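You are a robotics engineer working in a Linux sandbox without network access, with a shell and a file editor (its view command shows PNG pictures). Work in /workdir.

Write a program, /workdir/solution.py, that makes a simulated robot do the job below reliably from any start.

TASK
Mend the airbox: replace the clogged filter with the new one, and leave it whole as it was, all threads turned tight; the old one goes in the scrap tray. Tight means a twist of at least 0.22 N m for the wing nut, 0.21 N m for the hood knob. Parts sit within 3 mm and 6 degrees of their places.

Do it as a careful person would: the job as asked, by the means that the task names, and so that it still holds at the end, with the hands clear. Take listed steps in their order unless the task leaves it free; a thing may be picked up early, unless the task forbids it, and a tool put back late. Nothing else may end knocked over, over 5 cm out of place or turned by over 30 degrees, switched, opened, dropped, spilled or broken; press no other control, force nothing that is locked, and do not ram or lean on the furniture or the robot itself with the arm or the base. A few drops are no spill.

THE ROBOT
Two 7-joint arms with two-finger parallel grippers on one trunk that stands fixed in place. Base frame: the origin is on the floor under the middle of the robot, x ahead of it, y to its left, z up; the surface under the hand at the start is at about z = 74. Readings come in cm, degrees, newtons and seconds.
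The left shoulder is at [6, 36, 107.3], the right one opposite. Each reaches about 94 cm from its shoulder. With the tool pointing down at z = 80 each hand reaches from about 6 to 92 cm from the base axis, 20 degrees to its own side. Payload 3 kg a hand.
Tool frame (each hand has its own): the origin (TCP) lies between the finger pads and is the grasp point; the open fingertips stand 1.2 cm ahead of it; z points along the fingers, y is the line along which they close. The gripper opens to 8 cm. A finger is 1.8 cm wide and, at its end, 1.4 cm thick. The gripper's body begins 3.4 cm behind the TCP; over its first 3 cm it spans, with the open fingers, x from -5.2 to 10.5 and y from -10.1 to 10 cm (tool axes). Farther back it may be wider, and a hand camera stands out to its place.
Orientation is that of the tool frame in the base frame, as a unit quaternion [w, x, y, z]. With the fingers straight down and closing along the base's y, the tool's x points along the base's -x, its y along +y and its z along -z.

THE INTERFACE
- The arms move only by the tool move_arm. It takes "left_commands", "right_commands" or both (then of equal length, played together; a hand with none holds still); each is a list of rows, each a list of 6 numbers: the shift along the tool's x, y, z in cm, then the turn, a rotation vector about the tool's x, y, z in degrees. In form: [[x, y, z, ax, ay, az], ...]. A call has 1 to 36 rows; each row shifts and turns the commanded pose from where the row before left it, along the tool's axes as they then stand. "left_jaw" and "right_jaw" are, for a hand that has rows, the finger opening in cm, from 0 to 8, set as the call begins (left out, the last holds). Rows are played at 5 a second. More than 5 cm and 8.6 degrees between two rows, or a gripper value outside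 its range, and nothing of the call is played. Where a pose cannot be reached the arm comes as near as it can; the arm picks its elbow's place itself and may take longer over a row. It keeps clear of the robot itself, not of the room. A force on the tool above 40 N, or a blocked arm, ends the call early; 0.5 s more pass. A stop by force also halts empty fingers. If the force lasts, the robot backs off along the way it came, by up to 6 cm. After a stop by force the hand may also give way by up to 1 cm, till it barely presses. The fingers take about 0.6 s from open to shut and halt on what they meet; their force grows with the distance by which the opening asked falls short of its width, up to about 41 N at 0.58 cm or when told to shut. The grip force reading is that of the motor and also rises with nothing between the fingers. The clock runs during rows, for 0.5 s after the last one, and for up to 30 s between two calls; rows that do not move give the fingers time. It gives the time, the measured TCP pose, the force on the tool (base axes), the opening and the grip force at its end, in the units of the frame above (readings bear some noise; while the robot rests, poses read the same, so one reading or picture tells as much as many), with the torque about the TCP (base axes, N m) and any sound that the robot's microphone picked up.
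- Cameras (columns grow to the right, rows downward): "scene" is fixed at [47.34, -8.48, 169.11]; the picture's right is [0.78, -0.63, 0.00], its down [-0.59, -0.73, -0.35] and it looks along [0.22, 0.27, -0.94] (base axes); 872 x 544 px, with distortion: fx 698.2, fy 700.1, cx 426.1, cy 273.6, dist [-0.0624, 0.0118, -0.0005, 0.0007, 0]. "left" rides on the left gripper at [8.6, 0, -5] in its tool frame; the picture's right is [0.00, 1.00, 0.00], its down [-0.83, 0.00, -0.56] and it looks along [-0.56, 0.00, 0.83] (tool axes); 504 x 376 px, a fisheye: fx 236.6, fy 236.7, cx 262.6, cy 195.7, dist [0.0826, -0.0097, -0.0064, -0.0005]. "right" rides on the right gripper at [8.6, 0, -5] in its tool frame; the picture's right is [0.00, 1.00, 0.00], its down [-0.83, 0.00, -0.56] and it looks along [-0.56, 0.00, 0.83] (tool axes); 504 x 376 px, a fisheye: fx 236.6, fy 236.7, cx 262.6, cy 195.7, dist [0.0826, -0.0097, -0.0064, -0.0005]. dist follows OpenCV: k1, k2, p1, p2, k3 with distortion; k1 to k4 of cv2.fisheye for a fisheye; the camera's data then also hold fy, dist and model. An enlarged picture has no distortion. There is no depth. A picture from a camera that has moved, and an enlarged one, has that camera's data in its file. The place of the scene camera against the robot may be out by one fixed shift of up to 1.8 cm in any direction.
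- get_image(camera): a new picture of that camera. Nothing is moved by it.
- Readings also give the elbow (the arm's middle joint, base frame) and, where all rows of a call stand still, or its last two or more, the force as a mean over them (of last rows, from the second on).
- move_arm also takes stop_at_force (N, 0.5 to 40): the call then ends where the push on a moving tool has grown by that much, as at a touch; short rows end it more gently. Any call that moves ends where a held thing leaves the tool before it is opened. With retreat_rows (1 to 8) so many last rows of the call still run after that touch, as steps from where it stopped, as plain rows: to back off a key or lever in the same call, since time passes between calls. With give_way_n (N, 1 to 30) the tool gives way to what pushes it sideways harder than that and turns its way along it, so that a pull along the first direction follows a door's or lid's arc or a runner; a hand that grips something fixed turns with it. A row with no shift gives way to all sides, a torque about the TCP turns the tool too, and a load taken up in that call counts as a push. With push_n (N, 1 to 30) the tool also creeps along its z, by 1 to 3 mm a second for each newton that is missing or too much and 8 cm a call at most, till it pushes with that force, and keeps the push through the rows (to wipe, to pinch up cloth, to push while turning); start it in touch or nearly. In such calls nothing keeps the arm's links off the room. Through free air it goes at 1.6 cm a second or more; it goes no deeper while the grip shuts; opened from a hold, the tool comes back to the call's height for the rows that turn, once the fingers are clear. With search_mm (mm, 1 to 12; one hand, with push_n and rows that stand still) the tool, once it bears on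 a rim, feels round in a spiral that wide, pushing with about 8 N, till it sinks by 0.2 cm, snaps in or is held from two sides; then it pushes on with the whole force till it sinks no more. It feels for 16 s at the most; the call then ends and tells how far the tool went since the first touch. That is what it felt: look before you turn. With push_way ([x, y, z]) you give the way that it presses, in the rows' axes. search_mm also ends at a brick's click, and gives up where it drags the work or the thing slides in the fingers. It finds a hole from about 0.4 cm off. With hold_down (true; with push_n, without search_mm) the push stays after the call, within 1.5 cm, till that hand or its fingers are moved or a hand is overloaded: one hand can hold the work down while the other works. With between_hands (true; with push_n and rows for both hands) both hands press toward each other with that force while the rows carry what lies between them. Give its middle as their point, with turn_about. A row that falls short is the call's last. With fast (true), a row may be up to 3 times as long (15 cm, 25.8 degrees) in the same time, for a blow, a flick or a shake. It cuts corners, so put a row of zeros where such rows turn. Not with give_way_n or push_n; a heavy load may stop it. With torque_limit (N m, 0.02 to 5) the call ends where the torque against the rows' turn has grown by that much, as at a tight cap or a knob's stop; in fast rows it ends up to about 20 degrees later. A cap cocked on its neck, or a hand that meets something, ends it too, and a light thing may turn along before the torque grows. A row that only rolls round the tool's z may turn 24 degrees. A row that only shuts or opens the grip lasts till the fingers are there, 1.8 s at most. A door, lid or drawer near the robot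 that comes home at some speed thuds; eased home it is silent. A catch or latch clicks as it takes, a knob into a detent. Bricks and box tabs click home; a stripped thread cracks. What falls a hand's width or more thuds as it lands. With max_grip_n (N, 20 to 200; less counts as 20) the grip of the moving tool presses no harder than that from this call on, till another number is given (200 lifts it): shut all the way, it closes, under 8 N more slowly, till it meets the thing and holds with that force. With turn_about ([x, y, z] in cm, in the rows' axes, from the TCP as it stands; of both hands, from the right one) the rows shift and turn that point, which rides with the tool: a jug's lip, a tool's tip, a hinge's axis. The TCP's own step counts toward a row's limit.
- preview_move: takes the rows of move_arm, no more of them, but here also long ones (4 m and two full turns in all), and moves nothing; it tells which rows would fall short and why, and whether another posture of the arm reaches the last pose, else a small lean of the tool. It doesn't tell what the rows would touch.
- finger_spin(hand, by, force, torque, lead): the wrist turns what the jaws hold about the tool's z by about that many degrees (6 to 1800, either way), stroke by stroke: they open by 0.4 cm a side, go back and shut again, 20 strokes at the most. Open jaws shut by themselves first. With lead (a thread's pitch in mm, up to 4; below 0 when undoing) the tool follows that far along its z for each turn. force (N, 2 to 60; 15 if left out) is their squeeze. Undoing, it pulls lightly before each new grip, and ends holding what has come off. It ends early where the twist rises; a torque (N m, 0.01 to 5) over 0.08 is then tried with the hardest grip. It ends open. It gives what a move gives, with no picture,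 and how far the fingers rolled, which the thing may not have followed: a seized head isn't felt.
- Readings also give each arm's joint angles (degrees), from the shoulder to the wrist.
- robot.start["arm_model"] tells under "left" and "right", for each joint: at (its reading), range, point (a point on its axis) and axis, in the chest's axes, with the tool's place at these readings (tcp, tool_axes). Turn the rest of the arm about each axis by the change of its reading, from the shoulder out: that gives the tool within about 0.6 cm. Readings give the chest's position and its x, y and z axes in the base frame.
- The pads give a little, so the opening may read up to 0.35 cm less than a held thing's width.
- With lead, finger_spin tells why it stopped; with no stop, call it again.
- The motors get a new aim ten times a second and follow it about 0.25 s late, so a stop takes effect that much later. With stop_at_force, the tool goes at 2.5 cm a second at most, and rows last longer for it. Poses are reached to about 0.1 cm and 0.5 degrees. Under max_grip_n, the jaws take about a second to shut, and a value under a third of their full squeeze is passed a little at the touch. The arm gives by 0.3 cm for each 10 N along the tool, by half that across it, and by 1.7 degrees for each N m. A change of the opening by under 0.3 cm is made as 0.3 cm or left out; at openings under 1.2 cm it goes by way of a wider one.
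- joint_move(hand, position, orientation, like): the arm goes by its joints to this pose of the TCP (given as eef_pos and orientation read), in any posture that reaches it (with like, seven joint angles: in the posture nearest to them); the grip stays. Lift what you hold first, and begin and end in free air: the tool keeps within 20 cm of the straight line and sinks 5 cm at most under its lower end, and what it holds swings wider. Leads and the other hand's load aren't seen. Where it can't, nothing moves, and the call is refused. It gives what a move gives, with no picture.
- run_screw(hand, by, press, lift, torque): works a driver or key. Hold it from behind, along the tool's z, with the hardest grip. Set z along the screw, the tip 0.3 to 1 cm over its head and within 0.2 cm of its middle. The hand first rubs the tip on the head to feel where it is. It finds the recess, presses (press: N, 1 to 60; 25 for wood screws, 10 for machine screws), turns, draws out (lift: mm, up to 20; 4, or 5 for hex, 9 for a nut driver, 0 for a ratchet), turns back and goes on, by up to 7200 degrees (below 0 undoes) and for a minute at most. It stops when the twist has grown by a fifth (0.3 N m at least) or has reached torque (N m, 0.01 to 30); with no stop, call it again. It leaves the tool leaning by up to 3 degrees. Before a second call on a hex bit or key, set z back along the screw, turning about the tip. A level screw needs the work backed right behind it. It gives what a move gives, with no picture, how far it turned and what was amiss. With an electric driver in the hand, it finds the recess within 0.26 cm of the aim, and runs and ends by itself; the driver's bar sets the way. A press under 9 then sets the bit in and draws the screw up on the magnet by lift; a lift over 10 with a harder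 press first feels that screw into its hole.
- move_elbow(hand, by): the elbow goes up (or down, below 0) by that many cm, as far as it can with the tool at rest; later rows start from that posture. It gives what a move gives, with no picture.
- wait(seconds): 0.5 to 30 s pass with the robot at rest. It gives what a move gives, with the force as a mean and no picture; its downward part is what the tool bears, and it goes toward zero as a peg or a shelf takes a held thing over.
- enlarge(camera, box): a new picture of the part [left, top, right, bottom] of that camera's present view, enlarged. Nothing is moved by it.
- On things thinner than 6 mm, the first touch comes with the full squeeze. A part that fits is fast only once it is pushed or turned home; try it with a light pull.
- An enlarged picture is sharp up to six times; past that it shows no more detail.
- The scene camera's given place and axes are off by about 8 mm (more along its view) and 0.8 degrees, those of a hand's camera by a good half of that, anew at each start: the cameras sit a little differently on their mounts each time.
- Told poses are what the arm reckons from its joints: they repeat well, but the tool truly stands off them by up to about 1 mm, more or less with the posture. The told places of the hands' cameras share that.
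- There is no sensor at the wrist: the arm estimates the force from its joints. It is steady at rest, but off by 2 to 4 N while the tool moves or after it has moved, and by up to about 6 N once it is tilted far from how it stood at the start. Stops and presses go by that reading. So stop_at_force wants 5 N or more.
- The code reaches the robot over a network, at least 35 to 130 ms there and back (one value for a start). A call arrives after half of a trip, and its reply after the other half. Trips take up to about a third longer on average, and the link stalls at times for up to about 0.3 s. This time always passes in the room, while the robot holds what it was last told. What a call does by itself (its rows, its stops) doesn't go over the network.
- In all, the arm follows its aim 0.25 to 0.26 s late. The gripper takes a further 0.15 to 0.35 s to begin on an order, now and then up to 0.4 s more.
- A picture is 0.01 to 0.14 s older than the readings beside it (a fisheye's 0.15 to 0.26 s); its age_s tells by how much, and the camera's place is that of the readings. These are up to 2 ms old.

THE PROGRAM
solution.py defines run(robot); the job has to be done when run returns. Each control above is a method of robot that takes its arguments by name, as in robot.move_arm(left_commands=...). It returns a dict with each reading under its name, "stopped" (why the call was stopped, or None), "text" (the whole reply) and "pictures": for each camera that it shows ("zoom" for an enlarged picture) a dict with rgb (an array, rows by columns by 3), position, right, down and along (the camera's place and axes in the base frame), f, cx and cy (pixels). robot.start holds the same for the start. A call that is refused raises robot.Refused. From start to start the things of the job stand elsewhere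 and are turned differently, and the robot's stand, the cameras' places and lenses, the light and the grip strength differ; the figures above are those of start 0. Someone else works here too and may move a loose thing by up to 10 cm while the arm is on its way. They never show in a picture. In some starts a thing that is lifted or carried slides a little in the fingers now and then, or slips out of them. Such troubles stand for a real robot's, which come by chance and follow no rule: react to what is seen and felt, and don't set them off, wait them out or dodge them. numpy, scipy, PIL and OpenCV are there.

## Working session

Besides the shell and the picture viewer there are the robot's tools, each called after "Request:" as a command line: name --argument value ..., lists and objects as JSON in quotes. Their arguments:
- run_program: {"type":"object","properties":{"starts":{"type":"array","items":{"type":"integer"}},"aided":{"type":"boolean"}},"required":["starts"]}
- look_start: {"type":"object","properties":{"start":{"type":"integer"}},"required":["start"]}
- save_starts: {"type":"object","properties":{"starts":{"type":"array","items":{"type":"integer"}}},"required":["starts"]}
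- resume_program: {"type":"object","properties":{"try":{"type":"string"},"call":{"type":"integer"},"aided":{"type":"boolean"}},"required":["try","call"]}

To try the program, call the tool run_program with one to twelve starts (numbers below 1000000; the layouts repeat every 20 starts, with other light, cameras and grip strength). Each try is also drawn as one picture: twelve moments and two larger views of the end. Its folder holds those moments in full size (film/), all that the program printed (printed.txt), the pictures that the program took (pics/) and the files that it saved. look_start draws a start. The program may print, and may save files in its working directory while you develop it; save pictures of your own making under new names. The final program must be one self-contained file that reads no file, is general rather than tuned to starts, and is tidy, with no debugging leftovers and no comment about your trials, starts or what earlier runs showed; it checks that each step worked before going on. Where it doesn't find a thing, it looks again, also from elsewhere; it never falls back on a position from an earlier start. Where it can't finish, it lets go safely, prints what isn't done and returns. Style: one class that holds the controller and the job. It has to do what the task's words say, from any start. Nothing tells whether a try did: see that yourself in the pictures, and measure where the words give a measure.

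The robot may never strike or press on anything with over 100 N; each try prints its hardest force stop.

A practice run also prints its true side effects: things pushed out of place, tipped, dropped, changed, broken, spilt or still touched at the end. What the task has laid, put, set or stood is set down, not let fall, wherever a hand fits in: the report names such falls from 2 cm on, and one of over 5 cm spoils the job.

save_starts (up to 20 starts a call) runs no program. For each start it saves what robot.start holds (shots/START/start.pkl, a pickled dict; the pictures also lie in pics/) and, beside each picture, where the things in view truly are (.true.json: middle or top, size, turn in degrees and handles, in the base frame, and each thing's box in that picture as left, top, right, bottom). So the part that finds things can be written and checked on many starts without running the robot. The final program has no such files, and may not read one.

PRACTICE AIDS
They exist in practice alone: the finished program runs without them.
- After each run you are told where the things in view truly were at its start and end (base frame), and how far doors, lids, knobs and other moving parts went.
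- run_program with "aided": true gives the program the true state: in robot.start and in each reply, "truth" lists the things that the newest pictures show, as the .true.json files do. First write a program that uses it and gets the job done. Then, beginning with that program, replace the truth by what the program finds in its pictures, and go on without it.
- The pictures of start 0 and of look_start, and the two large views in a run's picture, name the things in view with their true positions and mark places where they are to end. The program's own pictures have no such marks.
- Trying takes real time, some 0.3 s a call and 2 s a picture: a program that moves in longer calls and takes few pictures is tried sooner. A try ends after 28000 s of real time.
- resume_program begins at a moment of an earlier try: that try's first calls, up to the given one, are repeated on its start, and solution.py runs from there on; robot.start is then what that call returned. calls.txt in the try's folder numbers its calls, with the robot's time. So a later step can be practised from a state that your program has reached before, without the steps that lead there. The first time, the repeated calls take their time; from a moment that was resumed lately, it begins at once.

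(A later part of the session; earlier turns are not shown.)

View /tmp/m.png

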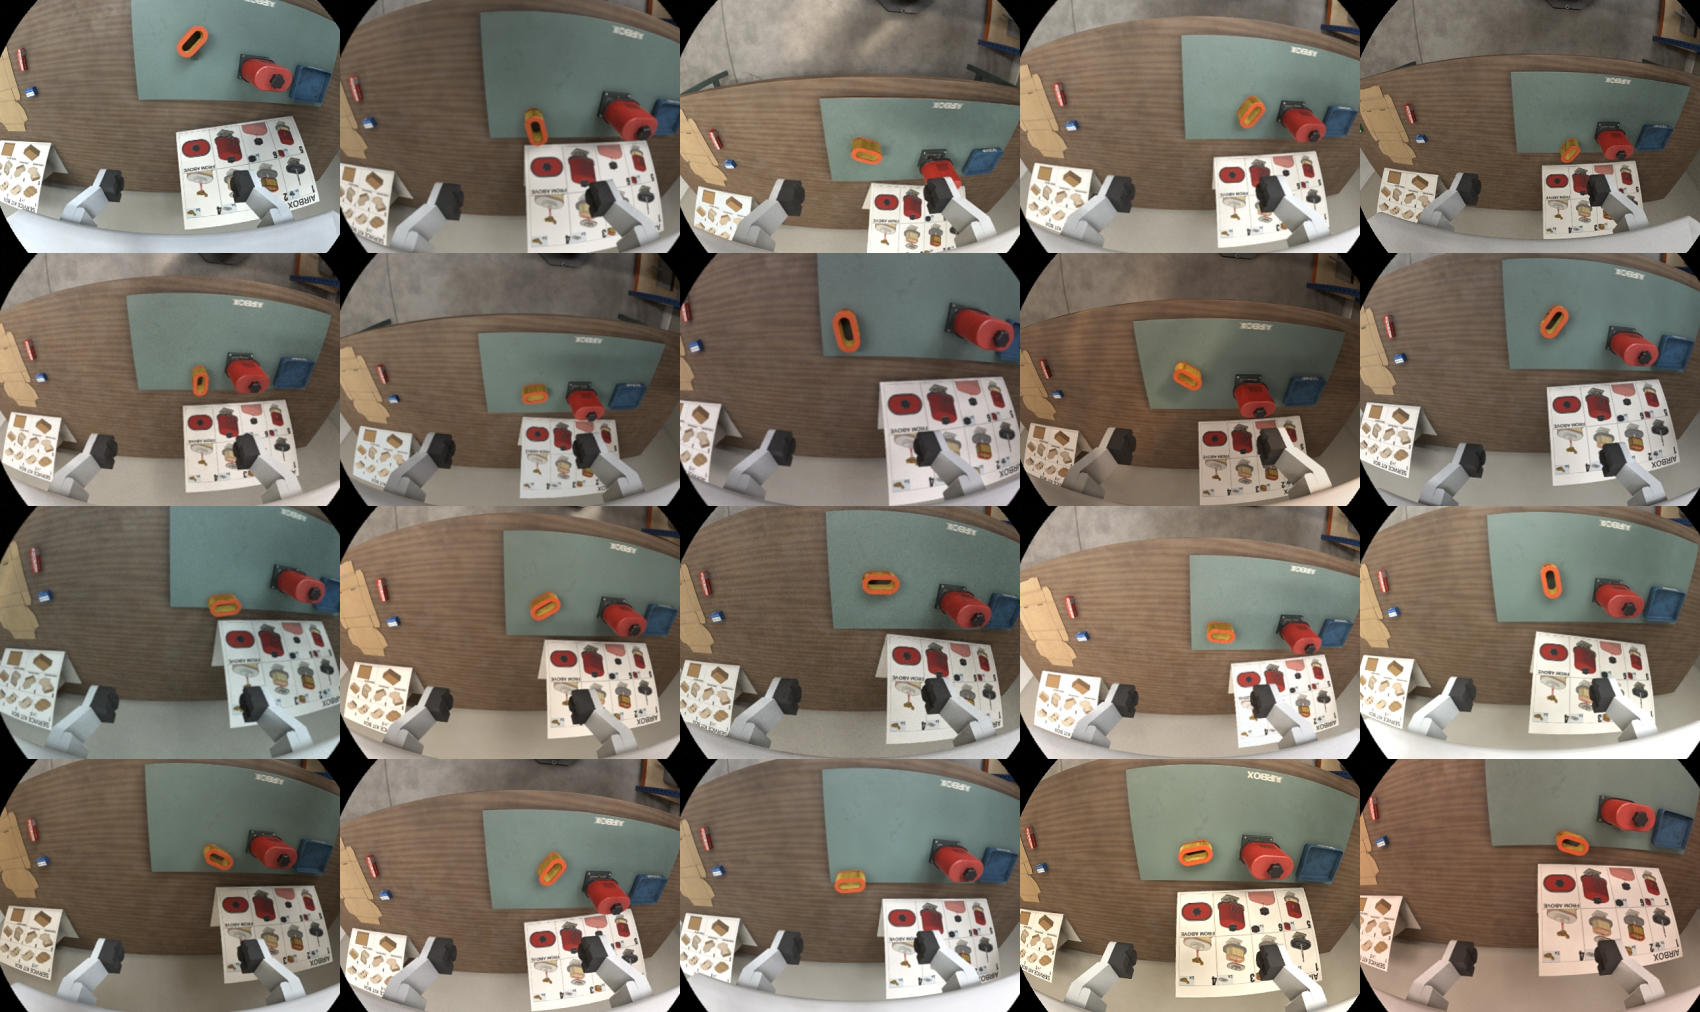

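```bash
cd /workdir; ls; ls dev runs; wc -l dev/*.py; cat dev/vis.py
```

```text
dev
pics
runs
shots
solution.py
start0
dev:
calib.py
e1.py
e10.py
e11.py
e12.py
e13.py
e14.py
e15.py
e16.py
e2.py
e3.py
e4.py
e5.py
e6.py
e7.py
e8.py
e9.py
fit.py
lg.py
lib0.py
lib1.py
mont.py
shapefit.py
shapes.py
vis.py

runs:
002_start4
003_start5
004_start5
005_start5
006_start5
007_start5
008_start5
009_start5
010_start5
011_start5
012_start5
013_start5
014_start5
015_start5
016_start5
017_start5
018_start5
019_start5
020_start10
020_start16
020_start7
021_start5
022_start5
023_start5
   30 dev/calib.py
   15 dev/e1.py
   25 dev/e10.py
   28 dev/e11.py
   23 dev/e12.py
   13 dev/e13.py
   92 dev/e14.py
   26 dev/e15.py
   13 dev/e16.py
   14 dev/e2.py
   36 dev/e3.py
   23 dev/e4.py
   55 dev/e5.py
   50 dev/e6.py
   30 dev/e7.py
   18 dev/e8.py
   18 dev/e9.py
   41 dev/fit.py
   27 dev/lg.py
   61 dev/lib0.py
   69 dev/lib1.py
   13 dev/mont.py
   42 dev/shapefit.py
   23 dev/shapes.py
   90 dev/vis.py
  875 total
import numpy as np, cv2
from types import SimpleNamespace as NS
from scipy.spatial.transform import Rotation
np.set_printoptions(precision=3, suppress=True, linewidth=200)
def rot(axes,*deg): return Rotation.from_euler(axes, deg if len(deg)>1 else deg[0], degrees=True).as_matrix()
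def frame(p=(0,0,0),R=np.eye(3)):
    T=np.eye(4); T[:3,:3]=R; T[:3,3]=p; return T
def apply(T,x): return x@T[:3,:3].T+T[:3,3]
def nudge(v): return frame(v[:3],Rotation.from_rotvec(v[3:6],degrees=True).as_matrix())
def oval(half,profile,n=12):
    t=np.linspace(-np.pi/2,np.pi/2,n+1)
    side=np.repeat([1,-1],n+1); c=np.r_[np.cos(t),-np.cos(t)]; s=np.r_[np.sin(t),-np.sin(t)]
    return np.array([np.c_[(r>0)*half*side+r*c,r*s,np.full(len(c),z)] for r,z in profile])
def star(outline,lobes,profile):
    t=np.radians([a+360*k/lobes for k in range(lobes) for a,_ in outline]); r=np.array([r for _,r in outline]*lobes)
    return np.array([np.c_[k*r*np.cos(t),k*r*np.sin(t),np.full(len(t),z)] for k,z in profile])
def slab(outline,half):
    o=np.array(outline,float); m=o.mean(0)
    return np.array([np.insert(m+(o-m)*k,1,y,axis=1) for k,y in ((0,half),(1,half),(1,-half),(0,-half))])
def mesh(*lofts,keep=None):
    Q,N,E,A=[],[],[],[]
    for v in lofts:
        nx,up=np.roll(v,-1,1),np.roll(v,-1,0)
        q=np.stack([v,nx,np.roll(nx,-1,0),up],2)
        n=np.cross(q[:,:,2]-q[:,:,0],q[:,:,3]-q[:,:,1])
        if np.sum(n*v)<0: q,n=q[:,:,::-1],-n
        area=np.linalg.norm(n,axis=2,keepdims=True); n=n/np.maximum(area,1e-9); 
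        flat=area[...,0]<1e-7
        # a collapsed face takes its neighbour's normal
        nb=np.roll(n,-1,1); n2=np.where(flat[...,None],nb,n)
        Q.append(q[~flat]); 
        N.append(n[~flat])
        E+= [np.stack([v,nx],2).reshape(-1,2,3),np.stack([v,up],2).reshape(-1,2,3)]
        A+= [np.stack([n,np.roll(n,1,0)],2).reshape(-1,2,3),np.stack([n2,np.roll(n2,1,1)],2).reshape(-1,2,3)]
    Q,N,E,A=map(np.concatenate,(Q,N,E,A))
    if keep is None: keep=(np.linalg.norm(A,axis=2).min(1)>.5)&(np.linalg.norm(E[:,1]-E[:,0],axis=1)>1e-6)&((A[:,0]*A[:,1]).sum(1)<.9999)
    return NS(quads=Q,normals=N,edges=E[keep],faces=A[keep],keep=keep)
def camera_frame(pic):
    u,_,v=np.linalg.svd(np.array([pic['right'],pic['down'],pic['along']]).T); return frame(pic['position'],u@v)
def project(pic,C,x):
    q=(x-C[:3,3])@C[:3,:3]
    if pic.get('model')=='fisheye':
        r=np.hypot(q[...,0],q[...,1])+1e-9; th=np.arctan2(r,q[...,2]); k=pic['dist']; s=th*(1+k[0]*th**2+k[1]*th**4+k[2]*th**6+k[3]*th**8)/r
    else:
        s=1/np.maximum(q[...,2],1e-3)
        if pic.get('dist'): r2=(q[...,0]**2+q[...,1]**2)*s*s; s=s*(1+pic['dist'][0]*r2+pic['dist'][1]*r2*r2)
    return np.stack([pic['cx']+pic['f']*s*q[...,0],pic['cy']+pic.get('fy',pic['f'])*s*q[...,1]],-1)
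def hidden(eye,x,bodies):
    out=np.zeros(len(x),bool)
    for m,T in bodies:
        I=np.linalg.inv(T); e=apply(I,eye); d=apply(I,x)-e
        q=m.quads-e; k=(q[:,0]*m.normals).sum(1); front=k<0; q,n,k=q[front],m.normals[front],k[front]
        w=np.cross(np.roll(q,-1,1),q)
        inside=((d@w.reshape(-1,3).T).reshape(len(d),-1,4)>-1e-9).all(2)
        dn=d@n.T
        out|=(inside&(dn*(1-.06/np.linalg.norm(d,axis=1))[:,None]<k)).any(1)
    return out
def outline(pic,C,m,T,others=(),gap=7):
    eye=apply(np.linalg.inv(T),C[:3,3])
    front=((eye-m.edges[:,:1])*m.faces).sum(2)>0
    rim=front[:,0]!=front[:,1]
    idx=np.flatnonzero(rim|front.all(1)&((m.faces[:,0]*m.faces[:,1]).sum(1)<.8))
    u=project(pic,C,apply(T,m.edges[idx])); d=u[:,1]-u[:,0]; L=np.minimum(np.linalg.norm(d,axis=1),800)+1e-9
    cum=np.r_[0,np.cumsum(L)]; s=np.arange(gap/2,cum[-1],gap); j=np.searchsorted(cum,s)-1; t=(s-cum[j])/L[j]
    e=idx[j]; x=m.edges[e,0]+t[:,None]*(m.edges[e,1]-m.edges[e,0]); n=d[j][:,::-1]*[1,-1]; n/=np.linalg.norm(n,axis=1,keepdims=True)+1e-9
    w=apply(T,x); uv=project(pic,C,w); H,W=pic['rgb'].shape[:2]
    ok=(uv>3).all(1)&(uv<[W-4,H-4]).all(1); ok[ok]=~hidden(C[:3,3],w[ok],[(m,T),*others])
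    return NS(x=x[ok],uv=uv[ok],n=n[ok],rim=rim[e][ok],e=e[ok],t=t[ok])
def gradients(rgb):
    g=cv2.GaussianBlur(np.log(rgb.astype(np.float32)+25),(0,0),1.1)
    y=g.mean(2,keepdims=True); g=np.dstack([y,1.5*(g-y)])
    gx,gy=cv2.Sobel(g,-1,1,0)/8,cv2.Sobel(g,-1,0,1)/8
    return np.dstack([(gx*gx).sum(2),(gx*gy).sum(2),(gy*gy).sum(2)])
def profiles(G,o,reach):
    k=np.arange(-reach-1,reach+2); p=(o.uv[:,None]+k[:,None]*o.n[:,None]).astype(np.float32)
    g=cv2.remap(G,p[...,0],p[...,1],cv2.INTER_LINEAR)
    a,b=o.n[:,:1],o.n[:,1:]
    across=g[...,0]*a*a+2*g[...,1]*a*b+g[...,2]*b*b
    s=np.sqrt(np.maximum(across-4*(g[...,0]+g[...,2]-across),0))
    l,m,r=s[:,:-2],s[:,1:-1],s[:,2:]
    peak=(m>l)&(m>=r)
    return peak*m*m/(m*m+.012**2), k[1:-1]+np.clip(.5*(r-l)/np.maximum(2*m-l-r,1e-9),-.5,.5)
def match(G,o,sigma):
    s,k=profiles(G,o,int(3*sigma)+1); w=s*np.exp(-.5*(k/sigma)**2); t=w.sum(1)
    return (w*k).sum(1)/(t+1e-9), t/(t+.25), w.max(1)
def draw(pic,outs,scale=1):
    im=cv2.resize(pic['rgb'],None,fx=scale,fy=scale,interpolation=cv2.INTER_CUBIC)
    for o in outs:
        for u,r in zip(o.uv,o.rim): cv2.circle(im,tuple(np.round(((u+.5)*scale-.5)*16).astype(int)),16,(0,0,255) if r else (255,0,255),-1,cv2.LINE_AA,4)
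    return im
```

```bash
cd /workdir; cat dev/shapes.py dev/fit.py
```

```text
from vis import *
P0={
'hood':dict(n=12,a=1.98,r=2.9,rt=2.78,h=7.9,c=.25,cz=.25,hole=.35,th=.3),
'filter':dict(n=12,a=1.9,r=2.2,h=4.6,cap=.25,rp=2.13,slot=1.1),
'plate':dict(n=12,a=1.9,r=2.1,z0=.45,z1=.6,ab=1.0,rb=1.0,h=1.6,hole=.46),
'nut':dict(r=.77,h=.78,hole=.44,t=.19,x0=.6,z0=.02,x1=1.7,z1=.75,z2=1.42,x2=1.06,z3=.6),
'knob':dict(n=6,r=1.55,w=7.5,r1=1.31,r2=1.29,w1=22.,z0=.63,h=1.8,k=.877,cz=.2,hub=.9),
'base':dict(n=12,a=2.03,r=3.35,z0=3.7,z1=4.66,ri=3.08,zf=4.2,rs=.39,zs=10.87,rt=.245,h=13.0,sa=1.94,sr=1.0,sz=4.45,si=.75),
}
import vis
def lofts(name,p):
    p=NS(**p); oval=lambda a,pr,n=None: vis.oval(a,pr,n or int(getattr(p,'n',12)))
    if name=='hood': return [oval(p.a,[(p.r,0),(p.rt,p.h-p.cz),(p.rt-p.c,p.h)])[:3].tolist()+oval(0,[(p.hole,p.h),(p.hole,p.h-p.th)]).tolist()+oval(p.a,[(p.r-.2,p.h-p.th),(p.r-.2,0)]).tolist()]
    if name=='filter': return [oval(p.a,[(p.r,0),(p.r,p.cap),(p.rp,p.cap),(p.rp,p.h-p.cap),(p.r,p.h-p.cap),(p.r,p.h),(p.slot,p.h),(p.slot,0)])]
    if name=='plate': return [np.r_[oval(1.9,[(1.,0),(1.,p.z0)]),oval(p.a,[(p.r,p.z0),(p.r,p.z1)]),oval(p.ab,[(p.rb,p.z1),(p.rb,p.h)]),oval(0,[(p.hole,p.h),(p.hole,0)])]]
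    if name=='nut':
        w=slab([(p.x0,p.z0),(p.x1,p.z1),(p.x1,p.z2),(p.x2,p.z2),(p.x0,p.z3)],p.t)
        return [oval(0,[(p.r,0),(p.r,p.h),(p.hole,p.h),(p.hole,0)]),w,w*[-1,-1,1]]
    if name=='knob': return [star([(-p.w,p.r),(p.w,p.r),(p.w1,p.r1),(180/p.n,p.r2),(360/p.n-p.w1,p.r1)],p.n,[(0,p.z0),(1,p.z0),(1,p.h-p.cz),(p.k,p.h),(0,p.h)]),oval(0,[(p.hub,0),(p.hub,p.z0+.01),(.25,p.z0+.01),(.25,0)])]
    if name=='base': return [oval(p.a,[(0,p.z0),(p.r,p.z0),(p.r,p.z1),(p.ri,p.z1),(p.ri,p.zf),(0,p.zf)]),oval(p.sa,[(p.sr,p.zf),(p.sr,p.sz),(p.si,p.sz),(p.si,p.zf)]),oval(0,[(0,p.zf),(p.rs,p.zf),(p.rs,p.zs),(p.rt,p.zs),(p.rt,p.h),(0,p.h)],8)]
def build(name,p,keep=None): return mesh(*[np.array(l) for l in lofts(name,p)],keep=keep)
NAMES={'hood knob':'knob','red airbox hood':'hood','wing nut':'nut','filter retaining plate':'plate','clogged filter':'filter','new filter':'filter','airbox base':'base'}
def true_pose(t): return frame([*t['centre'][:2],t['foot_top_z'][0]],rot('z',t['yaw']))
from shapes import *
import cv2
def prepare(pic,hand=None):
    G=gradients(pic['rgb']); a=.5*np.arctan2(2*G[...,1],G[...,0]-G[...,2]); s=np.sqrt(np.hypot(2*G[...,1],G[...,0]-G[...,2]))*1e4
    thin=cv2.Canny((s*np.cos(a)).astype(np.int16),(s*np.sin(a)).astype(np.int16),70,140,L2gradient=True)>0
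    near=np.array([cv2.distanceTransform(np.uint8(~(thin&(np.cos(2*a-b*np.pi/6)>.8))),cv2.DIST_L2,3) for b in range(12)])
    return NS(pic=pic,told=camera_frame(pic),C=camera_frame(pic),G=G,near=near,others=[],hand=hand)
def moved(P,v): return P@nudge(v)@np.linalg.inv(P)
def search(shots,m,T,P,span,rng=np.random.default_rng(0)):
    """random search for pose"""
    span=np.array(span,float); v=np.zeros(6); I=np.linalg.inv(P)
    for k,count in ((1,2500),(.3,600),(.1,400)):
        V=np.clip(v+k*span*rng.uniform(-1,1,(count,6)),-span,span); V[0]=v
        R=Rotation.from_rotvec(V[:,3:],degrees=True).as_matrix(); total=0
        for s in shots:
            N=moved(P,v)@T; o=outline(s.pic,s.C,m,N,s.others,12)
            if len(o.x)<5: continue
            x=apply(I@T,o.x)@R.transpose(0,2,1)+V[:,None,:3]
            uv=project(s.pic,I@s.C,x); blur=2+.12*np.median(np.linalg.norm(uv-uv[0],axis=2))
            uv=np.clip(np.round(uv).astype(int),0,np.array(s.G.shape[1::-1])-1)
            b=np.round(np.arctan2(o.n[:,1],o.n[:,0])*12/np.pi).astype(int)%12
            total=total+(np.where(o.rim,1,.4)/(1+(s.near[b,uv[...,1],uv[...,0]]/blur)**2)).sum(1)
        v=V[np.argmax(total)]
    return moved(P,v)@T
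def rows(s,m,T,P,blur):
    o=s.o=outline(s.pic,s.C,m,T,s.others,6); r,w,best=match(s.G,o,blur); x=apply(T,o.x)
    def slope(F): return np.array([((project(s.pic,s.C,apply(moved(F,1e-3*e),x))-o.uv)*o.n).sum(1) for e in np.eye(6)]).T*1e3
    s.score=best[o.rim].mean() if o.rim.sum()>5 else 0; s.best=best
    return slope(P),-slope(s.C),r,w*np.where(o.rim,1,.4)/blur**2/12
def refine(shots,m,T,P,sigma,T0=None,blurs=(5,3.5,2.5,2,1.5,1.5)):
    T0=T if T0 is None else T0; D=np.linalg.inv(P)@T@np.linalg.inv(T0)@P
    v=np.r_[D[:3,3],Rotation.from_matrix(D[:3,:3]).as_rotvec(degrees=True)]
    for blur in blurs:
        H=np.diag(1/np.square(sigma)); g=-H@v; T=moved(P,v)@T0
        for s in shots:
            J,_,r,w=rows(s,m,T,P,blur); H=H+J.T@(J*w[:,None]); g=g+J.T@(r*w)
        v=v+np.linalg.solve(H,g)
    return moved(P,v)@T0, np.mean([s.score for s in shots]), np.sqrt(np.diag(np.linalg.inv(H)))
def pivot(T,m): return frame(apply(T,m.quads.reshape(-1,3)).mean(0))
M={k:build(k,p) for k,p in P0.items()}
def vec(D): return np.r_[D[:3,3],Rotation.from_matrix(D[:3,:3]).as_rotvec(degrees=True)]
```

```bash
cd /workdir; cat dev/calib.py dev/lib1.py dev/e14.py dev/lg.py
```

```text
import sys; sys.path.insert(0,'/workdir/dev')
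from fit import *; import lg
from scipy.optimize import least_squares
def calibrate(shots,T,verbose=False):
    m=M['hood']; seen=[]
    def around(T): return [(M['knob'],T@frame([0,0,7.9])),(M['base'],T@frame([0,0,-4.2]))]
    for s in shots:
        s.others=around(T); P=pivot(T,m); N=search([s],m,T,P,[1.2,1.2,1.2,1,1,3]); s.others=around(N)
        N,sc,_=refine([s],m,N,P,[1,1,1,1,1,3]); seen.append(N)
        if verbose: print(round(sc,2),vec(np.linalg.inv(P)@N@np.linalg.inv(T)@P))
    x=apply(np.eye(4),m.quads.reshape(-1,3)[::7]); P=pivot(T,m)
    sig=np.array([.4,.4,.4,.45,.45,.45,2,2,.02,.3,.3,5])
    def res(v): return np.r_[v/sig,np.concatenate([(project(s.pic,s.told@nudge(v[:6]),apply(moved(P,v[6:])@T,x))-project(s.pic,s.told,apply(N,x))).ravel()/8 for s,N in zip(shots,seen)])]
    v=least_squares(res,np.zeros(12),loss='soft_l1').x
    for blur in (3,2,1.5,1.5):
        H=np.diag(1/sig**2); g=-H@v; N=moved(P,v[6:])@T
        for s in shots:
            s.C=s.told@nudge(v[:6]); s.others=around(N); A,B,r,w=rows(s,m,N,P,blur); J=np.c_[B,A]; H=H+J.T@(J*w[:,None]); g=g+J.T@(r*w)
        v=v+np.linalg.solve(H,g)
    if verbose: print('cam',v[:6],'hood',v[6:],'scores',np.array([s.score for s in shots]),'\n  sd',np.sqrt(np.diag(np.linalg.inv(H))))
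    return nudge(v[:6]),moved(P,v[6:])@T
if __name__=='__main__':
    import pickle; out={}
    for r in ('020_start16','020_start7','020_start10'):
        L=lg.load(r); E=[e for e in L if e['tag']=='whole']; T=true_pose(E[0]['truth']['red airbox hood'])
        S=[prepare(e['pic']) for e in E]; D,N=calibrate(S,T,True); out[r,E[0]['hand']]=D
        for sub in ([0,2,5,7],[1,3,4,6]): print(sub,vec(calibrate([S[i] for i in sub],T)[0]))
        for s in S:
            s.C=s.told@D; P=pivot(N,M['hood']); Q,sc,_=refine([s],M['hood'],N,P,[.3,.3,.3,.3,.3,1]); print('  ',round(sc,2),vec(np.linalg.inv(P)@Q@np.linalg.inv(N)@P))
    pickle.dump(out,open('/tmp/cal.pkl','wb'))
import numpy as np, cv2, pickle, time
from types import SimpleNamespace as NS
from scipy.spatial.transform import Rotation
np.set_printoptions(precision=2, suppress=True, linewidth=200)
SIDE={'right':1,'left':-1}
def rot(axes,*deg): return Rotation.from_euler(axes, deg if len(deg)>1 else deg[0], degrees=True).as_matrix()
def tool_axes(a): return rot('z',a[0]) @ np.diag([-1.,1.,-1.]) @ rot('YZ',-a[1],a[2])
def project(pic, pts):
    q=(np.atleast_2d(pts)-pic['position']) @ np.array([pic['right'],pic['down'],pic['along']]).T
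    r=np.hypot(q[:,0],q[:,1])+1e-9
    if pic.get('model')=='fisheye':
        th=np.arctan2(r,q[:,2]); k=pic['dist']; s=th*(1+k[0]*th**2+k[1]*th**4+k[2]*th**6+k[3]*th**8)/r
    else: s=1/q[:,2]
    return np.c_[pic['cx']+pic['f']*s*q[:,0], pic['cy']+pic.get('fy',pic['f'])*s*q[:,1]]
class Dev:
    def __init__(s, robot):
        s.robot=robot; s.truth={}; s.log=[]; s.r=robot.start; s.take(robot.start)
        if 'left_eef_pos' not in s.r: s.take(robot.wait(seconds=0.5))
        s.h={}; s.lens={}
        for h in SIDE:
            p,R=s.pose(h); y=np.degrees(np.arctan2(-R[0,1],R[1,1])); g=SIDE[h]*(25-s.r[h+'_joint angles'][6])
            s.h[h]=NS(p=p,R=R,a=np.array([y+360*np.round((g-y)/360),np.degrees(np.arctan2(-R[2,0],-R[2,2])),0.]))
            s.lens[h]=(robot.start.get('pictures') or {}).get(h) or s.take(robot.get_image(camera=h))['pictures'][h]
    def take(s,r):
        if 'left_eef_pos' in r: s.r=r
        for t in r.get('truth',[]) or []:
            if 'centre' in t: s.truth[t['name']]=t
        return r
    def pose(s,h):
        q=s.r[h+'_orientation']
        return np.array(s.r[h+'_eef_pos'],float), Rotation.from_quat([q[1],q[2],q[3],q[0]]).as_matrix()
    def move(s,h,p=None,yaw=None,lean=None,jaw=None,step=4.,**kw):
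        H=s.h[h]; p=H.p if p is None else np.array(p,float)
        a=np.array([H.a[0] if yaw is None else yaw, H.a[1] if lean is None else lean,0.])
        d=p-H.p; da=a-H.a
        pure=np.hypot(*d[:2])<1e-6 and abs(a[1])+abs(H.a[1])<1e-6 and abs(H.R[2,2]+1)<1e-9
        n=int(max(1,np.ceil(np.linalg.norm(d)/step),np.ceil(np.linalg.norm(da)/(22.6 if pure else 8))))
        way=[(H.p+d*(i+1)/n,H.a+da*(i+1)/n) for i in range(n)]
        if jaw is not None: kw[h+'_jaw']=jaw
        while way:
            part,way=way[:36],way[36:]; rows=[]
            for q,b in part:
                R=tool_axes(b); rows.append([float(v) for v in np.r_[H.R.T@(q-H.p),Rotation.from_matrix(H.R.T@R).as_rotvec(degrees=True)]])
                H.p,H.R,H.a=q,R,b
            s.take(s.robot.move_arm(**{h+'_commands':rows},**kw))
            q,R=s.pose(h)
            if s.r['stopped']:
                H.a=min((b for _,b in part),key=lambda b:np.abs(tool_axes(b)-R).sum()); H.p,H.R=q,R
                return s.r['stopped']
            if np.linalg.norm(q-H.p)>0.8: raise RuntimeError('short %s %s'%(q,H.p))
    def settle(s,h,p,tol=0.03,n=4):
        out=[]
        for i in range(n):
            e=np.array(p)-s.pose(h)[0]; out.append(np.round(e,2).tolist())
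            if np.hypot(*e[:2])<tol: break
            s.move(h,s.h[h].p+[e[0],e[1],0])
        return out
    def jaw(s,h,w,**kw): s.take(s.robot.move_arm(**{h+'_commands':[[0]*6],h+'_jaw':w},**kw)); return s.r[h+'_grip_width']
    def zoom(s,h,c,rad,tag):
        p,R=s.pose(h); cam=dict(s.lens[h],position=p+R@[8.6,0,-5],right=R@[0,1,0],down=R@[-.83,0,-.56],along=R@[-.56,0,.83])
        u=project(cam,np.array(c)+rad*np.r_[np.eye(3),-np.eye(3),[cam['right']],[-cam['right']],[cam['down']],[-cam['down']]]); m=(u.min(0)+u.max(0))/2; w=max(np.ptp(u,axis=0).max()/2,42)
        w=min(w,187); m=np.clip(m,w,[503-w,375-w])
        r=s.take(s.robot.enlarge(camera=h,box=[int(v) for v in np.r_[m-w,m+w]])); s.keep(r,'zoom',h,tag)
    def full(s,h,tag,cam=None): s.keep(s.take(s.robot.get_image(camera=cam or h)),cam or h,h,tag)
    def keep(s,r,name,h,tag):
        pic=dict(r['pictures'][name]); pic['png']=cv2.imencode('.png',pic.pop('rgb'))[1]
        s.log.append(dict(tag=tag,hand=h,pic=pic,pose=s.pose(h),w=s.r[h+'_grip_width'],joints=s.r[h+'_joint angles'],truth=dict(s.truth)))
    def save(s): pickle.dump(s.log,open('log.pkl','wb'))
    def T(s,name): return np.array(s.truth[name]['centre']), s.truth[name]['yaw']
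KN,HO,NU,PL,OF,NF,BA='hood knob','red airbox hood','wing nut','filter retaining plate','clogged filter','new filter','airbox base'
def run(robot):
    d=Dev(robot)
    try: job(d,robot)
    finally: d.save()
def job(d,robot):
    d.full('right','scene','scene')
    bx,by=d.T('scrap tray')[0][:2]-[2.5,21.5]
    h='right' if by<=0 else 'left'; o='left' if h=='right' else 'right'; S=SIDE[h]
    d.move(o,[40,45*S,108]); d.move(h,[bx,by,104]); d.full(h,'top')
    def orbit(tag,c,rad,zs,us=(-40,40,120,200)):
        us=list(us)
        for z in zs:
            if abs(S*us[0]-d.h[h].a[0])>abs(S*us[-1]-d.h[h].a[0]): us.reverse()
            d.move(h,[c[0],c[1],z])
            for u in us: d.move(h,yaw=S*u); d.zoom(h,c,rad,tag)
    def near(y,per=180,u=70): return y+per*np.round((S*u-y)/per)
    def up(z): p=d.h[h].p; return d.move(h,[p[0],p[1],z],step=2)
    def pick(name,z,yaw,jaw,hover,lean=0,off=0):
        for k in range(3):
            c,y=d.T(name); w=yaw(y); c=c[:2]+off*tool_axes([w,0,0])[:2,0]
            d.move(h,[*c,max(hover,d.h[h].p[2])],w,lean,jaw=jaw); d.move(h,[*c,hover]); d.zoom(h,d.T(name)[0],6,'pre '+name)
            if np.linalg.norm(d.T(name)[0][:2]+off*tool_axes([w,0,0])[:2,0]-c)<0.25: break
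            print('moved',name); up(94)
        d.move(h,[*c,z+0.6],step=2); print('  settle',d.settle(h,[*c,z+0.6])); d.move(h,d.h[h].p-[0,0,.6]); print('pick',name,d.pose(h)[0]-[*c,z],d.jaw(h,0),d.r[h+'_grip_force'])
        d.zoom(h,d.T(name)[0],SZ[name],'gripped '+name)
    def rel(name):
        p,R=d.pose(h); return R.T@(d.T(name)[0]-p), d.truth[name]['tilt']
    def carry(name,c,z,yaw=None):
        r0=rel(name); why=up(z) or d.move(h,[*c,z],yaw)
        d.zoom(h,d.pose(h)[0]+d.pose(h)[1]@r0[0],SZ[name],'held '+name); print('carry',name,r0,rel(name),why)
        if why: d.full(h,'drop'); d.full(h,'drop','scene'); raise RuntimeError('dropped')
    def put(name,c,z,jaw):
        d.move(h,[*c,z+.8]); d.move(h,[*c,z-.6],step=.25,stop_at_force=6); print('put',name,d.pose(h)[0][2]); d.jaw(h,jaw); up(90)
    def unscrew(name,z,turn,n,w0,rise):
        for i in range(n):
            if i: d.jaw(h,5); d.move(h,[bx,by,z+rise*i],w0); d.jaw(h,0)
            else: d.move(h,[bx,by,z],w0)
            d.move(h,[bx,by,z+rise*(i+1)],w0+turn)
        print('unscrewed',name,d.truth[name]['foot_top_z'])
    SZ={KN:2.4,HO:6.8,NU:2.4,PL:4.6,OF:5.4,NF:5.4}
    lo=-40 if S>0 else -200
    spots={KN:(bx-13,by+S*2),HO:(bx-13,by-S*26),NU:(bx-13,by+S*10),PL:(bx-13,by-S*7)}
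    if np.linalg.norm(d.T(NF)[0][:2]-spots[HO])<13: spots[HO]=(bx-14,by+S*22)
    orbit('whole',[bx,by,84],7,[103,94])
    pick(KN,88.95,lambda y:lo,5,92); unscrew(KN,88.95,240,10,lo,.053)
    d.zoom(h,[bx,by,86],6,'lift0 knob'); up(d.h[h].p[2]+.6); d.zoom(h,[bx,by,86],6,'lift1 knob')
    carry(KN,spots[KN],91.5,0); put(KN,spots[KN],76.85,5); orbit('board '+KN,d.T(KN)[0],2.4,[87.5]); d.move(h,yaw=0); orbit('board '+KN,d.T(KN)[0],2.4,[80],(-40,40)); up(94)
    orbit('hood only',[bx,by,84],7,[94])
    pick(HO,85.7,lambda y:near(y),8,92); carry(HO,spots[HO],96.5,0); put(HO,spots[HO],81.5,8); orbit('board '+HO,d.T(HO)[0],6.8,[90]); up(94)
    orbit('open',[bx,by,84],6,[94]); orbit('open near',[bx,by,86],3,[90])
    ny=d.T(NU)[1]; print('nut yaw',ny)
    w0=near(ny+90,180,45)-90 if S<0 else near(ny+90,180,0)
    w0=ny+90+180*np.round((lo+20-ny-90)/180); print('w0',w0)
    pick(NU,86.85,lambda y:w0,5,90); unscrew(NU,86.85,180,14,w0,.04)
    d.zoom(h,[bx,by,85],5,'lift0 nut'); up(d.h[h].p[2]+.6); d.zoom(h,[bx,by,85],5,'lift1 nut')
    carry(NU,spots[NU],91,0); put(NU,spots[NU],76.85,5); orbit('board '+NU,d.T(NU)[0],2.4,[87.5]); d.move(h,yaw=0); orbit('board '+NU,d.T(NU)[0],2.4,[80],(-40,40)); up(92)
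    pick(PL,86.0,lambda y:near(y),4,91); carry(PL,spots[PL],92,0); put(PL,spots[PL],77.6,4); orbit('board '+PL,d.T(PL)[0],4.6,[87.5]); d.move(h,yaw=0); orbit('board '+PL,d.T(PL)[0],4.6,[81],(-40,40)); up(92)
    orbit('filter on',[bx,by,83],6,[92])
    main=h
    def swap(n):
        nonlocal h,S
        if n!=h: up(100); d.move(h,[40,-45*S,108],0,0); h=n; S=SIDE[h]
    swap('left'); d.move(h,[bx,by,100],-90)
    pick(OF,83.3,lambda y:near(y),7,92,25,1); tray=d.T('scrap tray')[0][:2]+[0,1]; carry(OF,tray,93.5); put(OF,tray,79.5,6.5); d.move(h,lean=0); orbit('tray '+OF,d.T(OF)[0],9,[92]); up(95)
    swap('right'); d.move(h,[bx,by,100],0); orbit('bare',[bx,by,82],7,[92]); orbit('board '+NF,d.T(NF)[0],5.4,[92]); 
    away=np.degrees(np.arctan2(*(np.array([bx,by])-d.T(NF)[0][:2])[::-1]))
    pick(NF,79.1,lambda y:near(y,180,np.clip(away,45,120)),7,86,25,1); carry(NF,(bx,by-1),93.5,90)
    def probe(name,ztop,zend,offs,yaw,step=.25):
        r0=rel(name)[0]; R=d.pose(h)[1]; base=d.T(BA)[0][:2]-(R@r0)[:2]
        for o in offs:
            c=base+tool_axes([yaw,0,0])[:2,:2]@o
            d.move(h,[*c,ztop],yaw); d.settle(h,[*c,ztop]); e=d.pose(h)[0][:2]-c
            why=d.move(h,d.h[h].p-[0,0,ztop-zend],step=step,stop_at_force=6); z=d.pose(h)[0][2]
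            d.zoom(h,d.T(name)[0],SZ[name]+1,'probe '+name)
            print('probe',name,o,'err',e,d.pose(h)[0][:2]-c,'z',z,'part',d.T(name),d.truth[name]['foot_top_z'][0],'base',d.T(BA),d.truth[BA]['tilt'],'rel',rel(name),bool(why))
            if o is not offs[-1]: up(ztop)
    up(85); probe(NF,85,82.6,[[.45,0],[.3,0],[0,.3],[0,.2],[0,0]],90); d.jaw(h,6.5); up(93); d.move(h,lean=0)
    swap(main); d.move(h,[bx,by,96],0); orbit('new on',[bx,by,83],6,[92])
    pick(PL,77.6,lambda y:near(y,180,0),4,82); carry(PL,(bx,by),91.3,S*90)
    probe(PL,91,85.5,[[.45,0],[.3,0],[0,.3],[0,0]],S*90); d.jaw(h,4); up(92)
    pick(NU,76.9,lambda y:near(y+90,180,0),5,81); carry(NU,(bx,by),90.8,w0+180)
    probe(NU,90.4,86.9,[[.45,0],[.3,0],[.2,0],[0,.3],[0,.2],[0,0]],w0+180)
    z=d.pose(h)[0][2]
    for i in range(13):
        if i: d.jaw(h,5); d.move(h,[bx,by,max(z-.045*i,86.85)],w0+180); d.jaw(h,0)
        d.move(h,yaw=w0)
    print('nut',d.truth[NU]); d.jaw(h,5); up(92)
    pick(HO,81.5,lambda y:near(y,180,0),8,87); carry(HO,(bx,by),96,S*90)
    up(88); probe(HO,87.6,85.0,[[.45,0],[.3,0],[.2,0],[0,.3],[0,.2],[0,0]],S*90); d.jaw(h,8); up(94)
    pick(KN,76.85,lambda y:0,5,81); carry(KN,(bx,by),91,S*90)
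    probe(KN,90.4,89.0,[[.45,0],[.3,0],[.2,0],[0,.3],[0,.2],[.1,0],[0,0]],S*90,.15); d.jaw(h,5); up(94)
import pickle, cv2, numpy as np, sys
def load(run):
    L=pickle.load(open(f'/workdir/runs/{run}/log.pkl','rb'))
    for i,e in enumerate(L):
        e['i']=i; e['pic']['rgb']=cv2.imdecode(e['pic']['png'],1)
        for k in('position','right','down','along'): e['pic'][k]=np.array(e['pic'][k],float)
    return L
def sheet(ims,cols,w=None,labels=None,out='/tmp/m.png'):
    w=w or max(i.shape[1] for i in ims)
    ims=[cv2.resize(i,(w,int(i.shape[0]*w/i.shape[1])),interpolation=cv2.INTER_AREA if i.shape[1]>w else cv2.INTER_CUBIC) for i in ims]
    H=max(i.shape[0] for i in ims); M=np.zeros((H*((len(ims)+cols-1)//cols),w*min(cols,len(ims)),3),np.uint8)
    for k,i in enumerate(ims):
        if i.ndim==2: i=np.dstack([i]*3)
        i=np.ascontiguousarray(i)
        if labels: cv2.putText(i,str(labels[k]),(3,14),0,.45,(255,255,0),1)
        M[H*(k//cols):H*(k//cols)+i.shape[0],w*(k%cols):w*(k%cols+1)]=i
    cv2.imwrite(out,M[...,::-1])
if __name__=='__main__':
    L=load(sys.argv[1])
    if len(sys.argv)==2:
        last=None
        for e in L:
            if e['tag']!=last: print(e['i'],e['tag'],end=' | ')
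            last=e['tag']
    else:
        idx=[int(a) for a in sys.argv[4:]]
        sheet([L[i]['pic']['rgb'] for i in idx],int(sys.argv[2]),int(sys.argv[3]) or None,['%d %s'%(i,L[i]['tag']) for i in idx])
```

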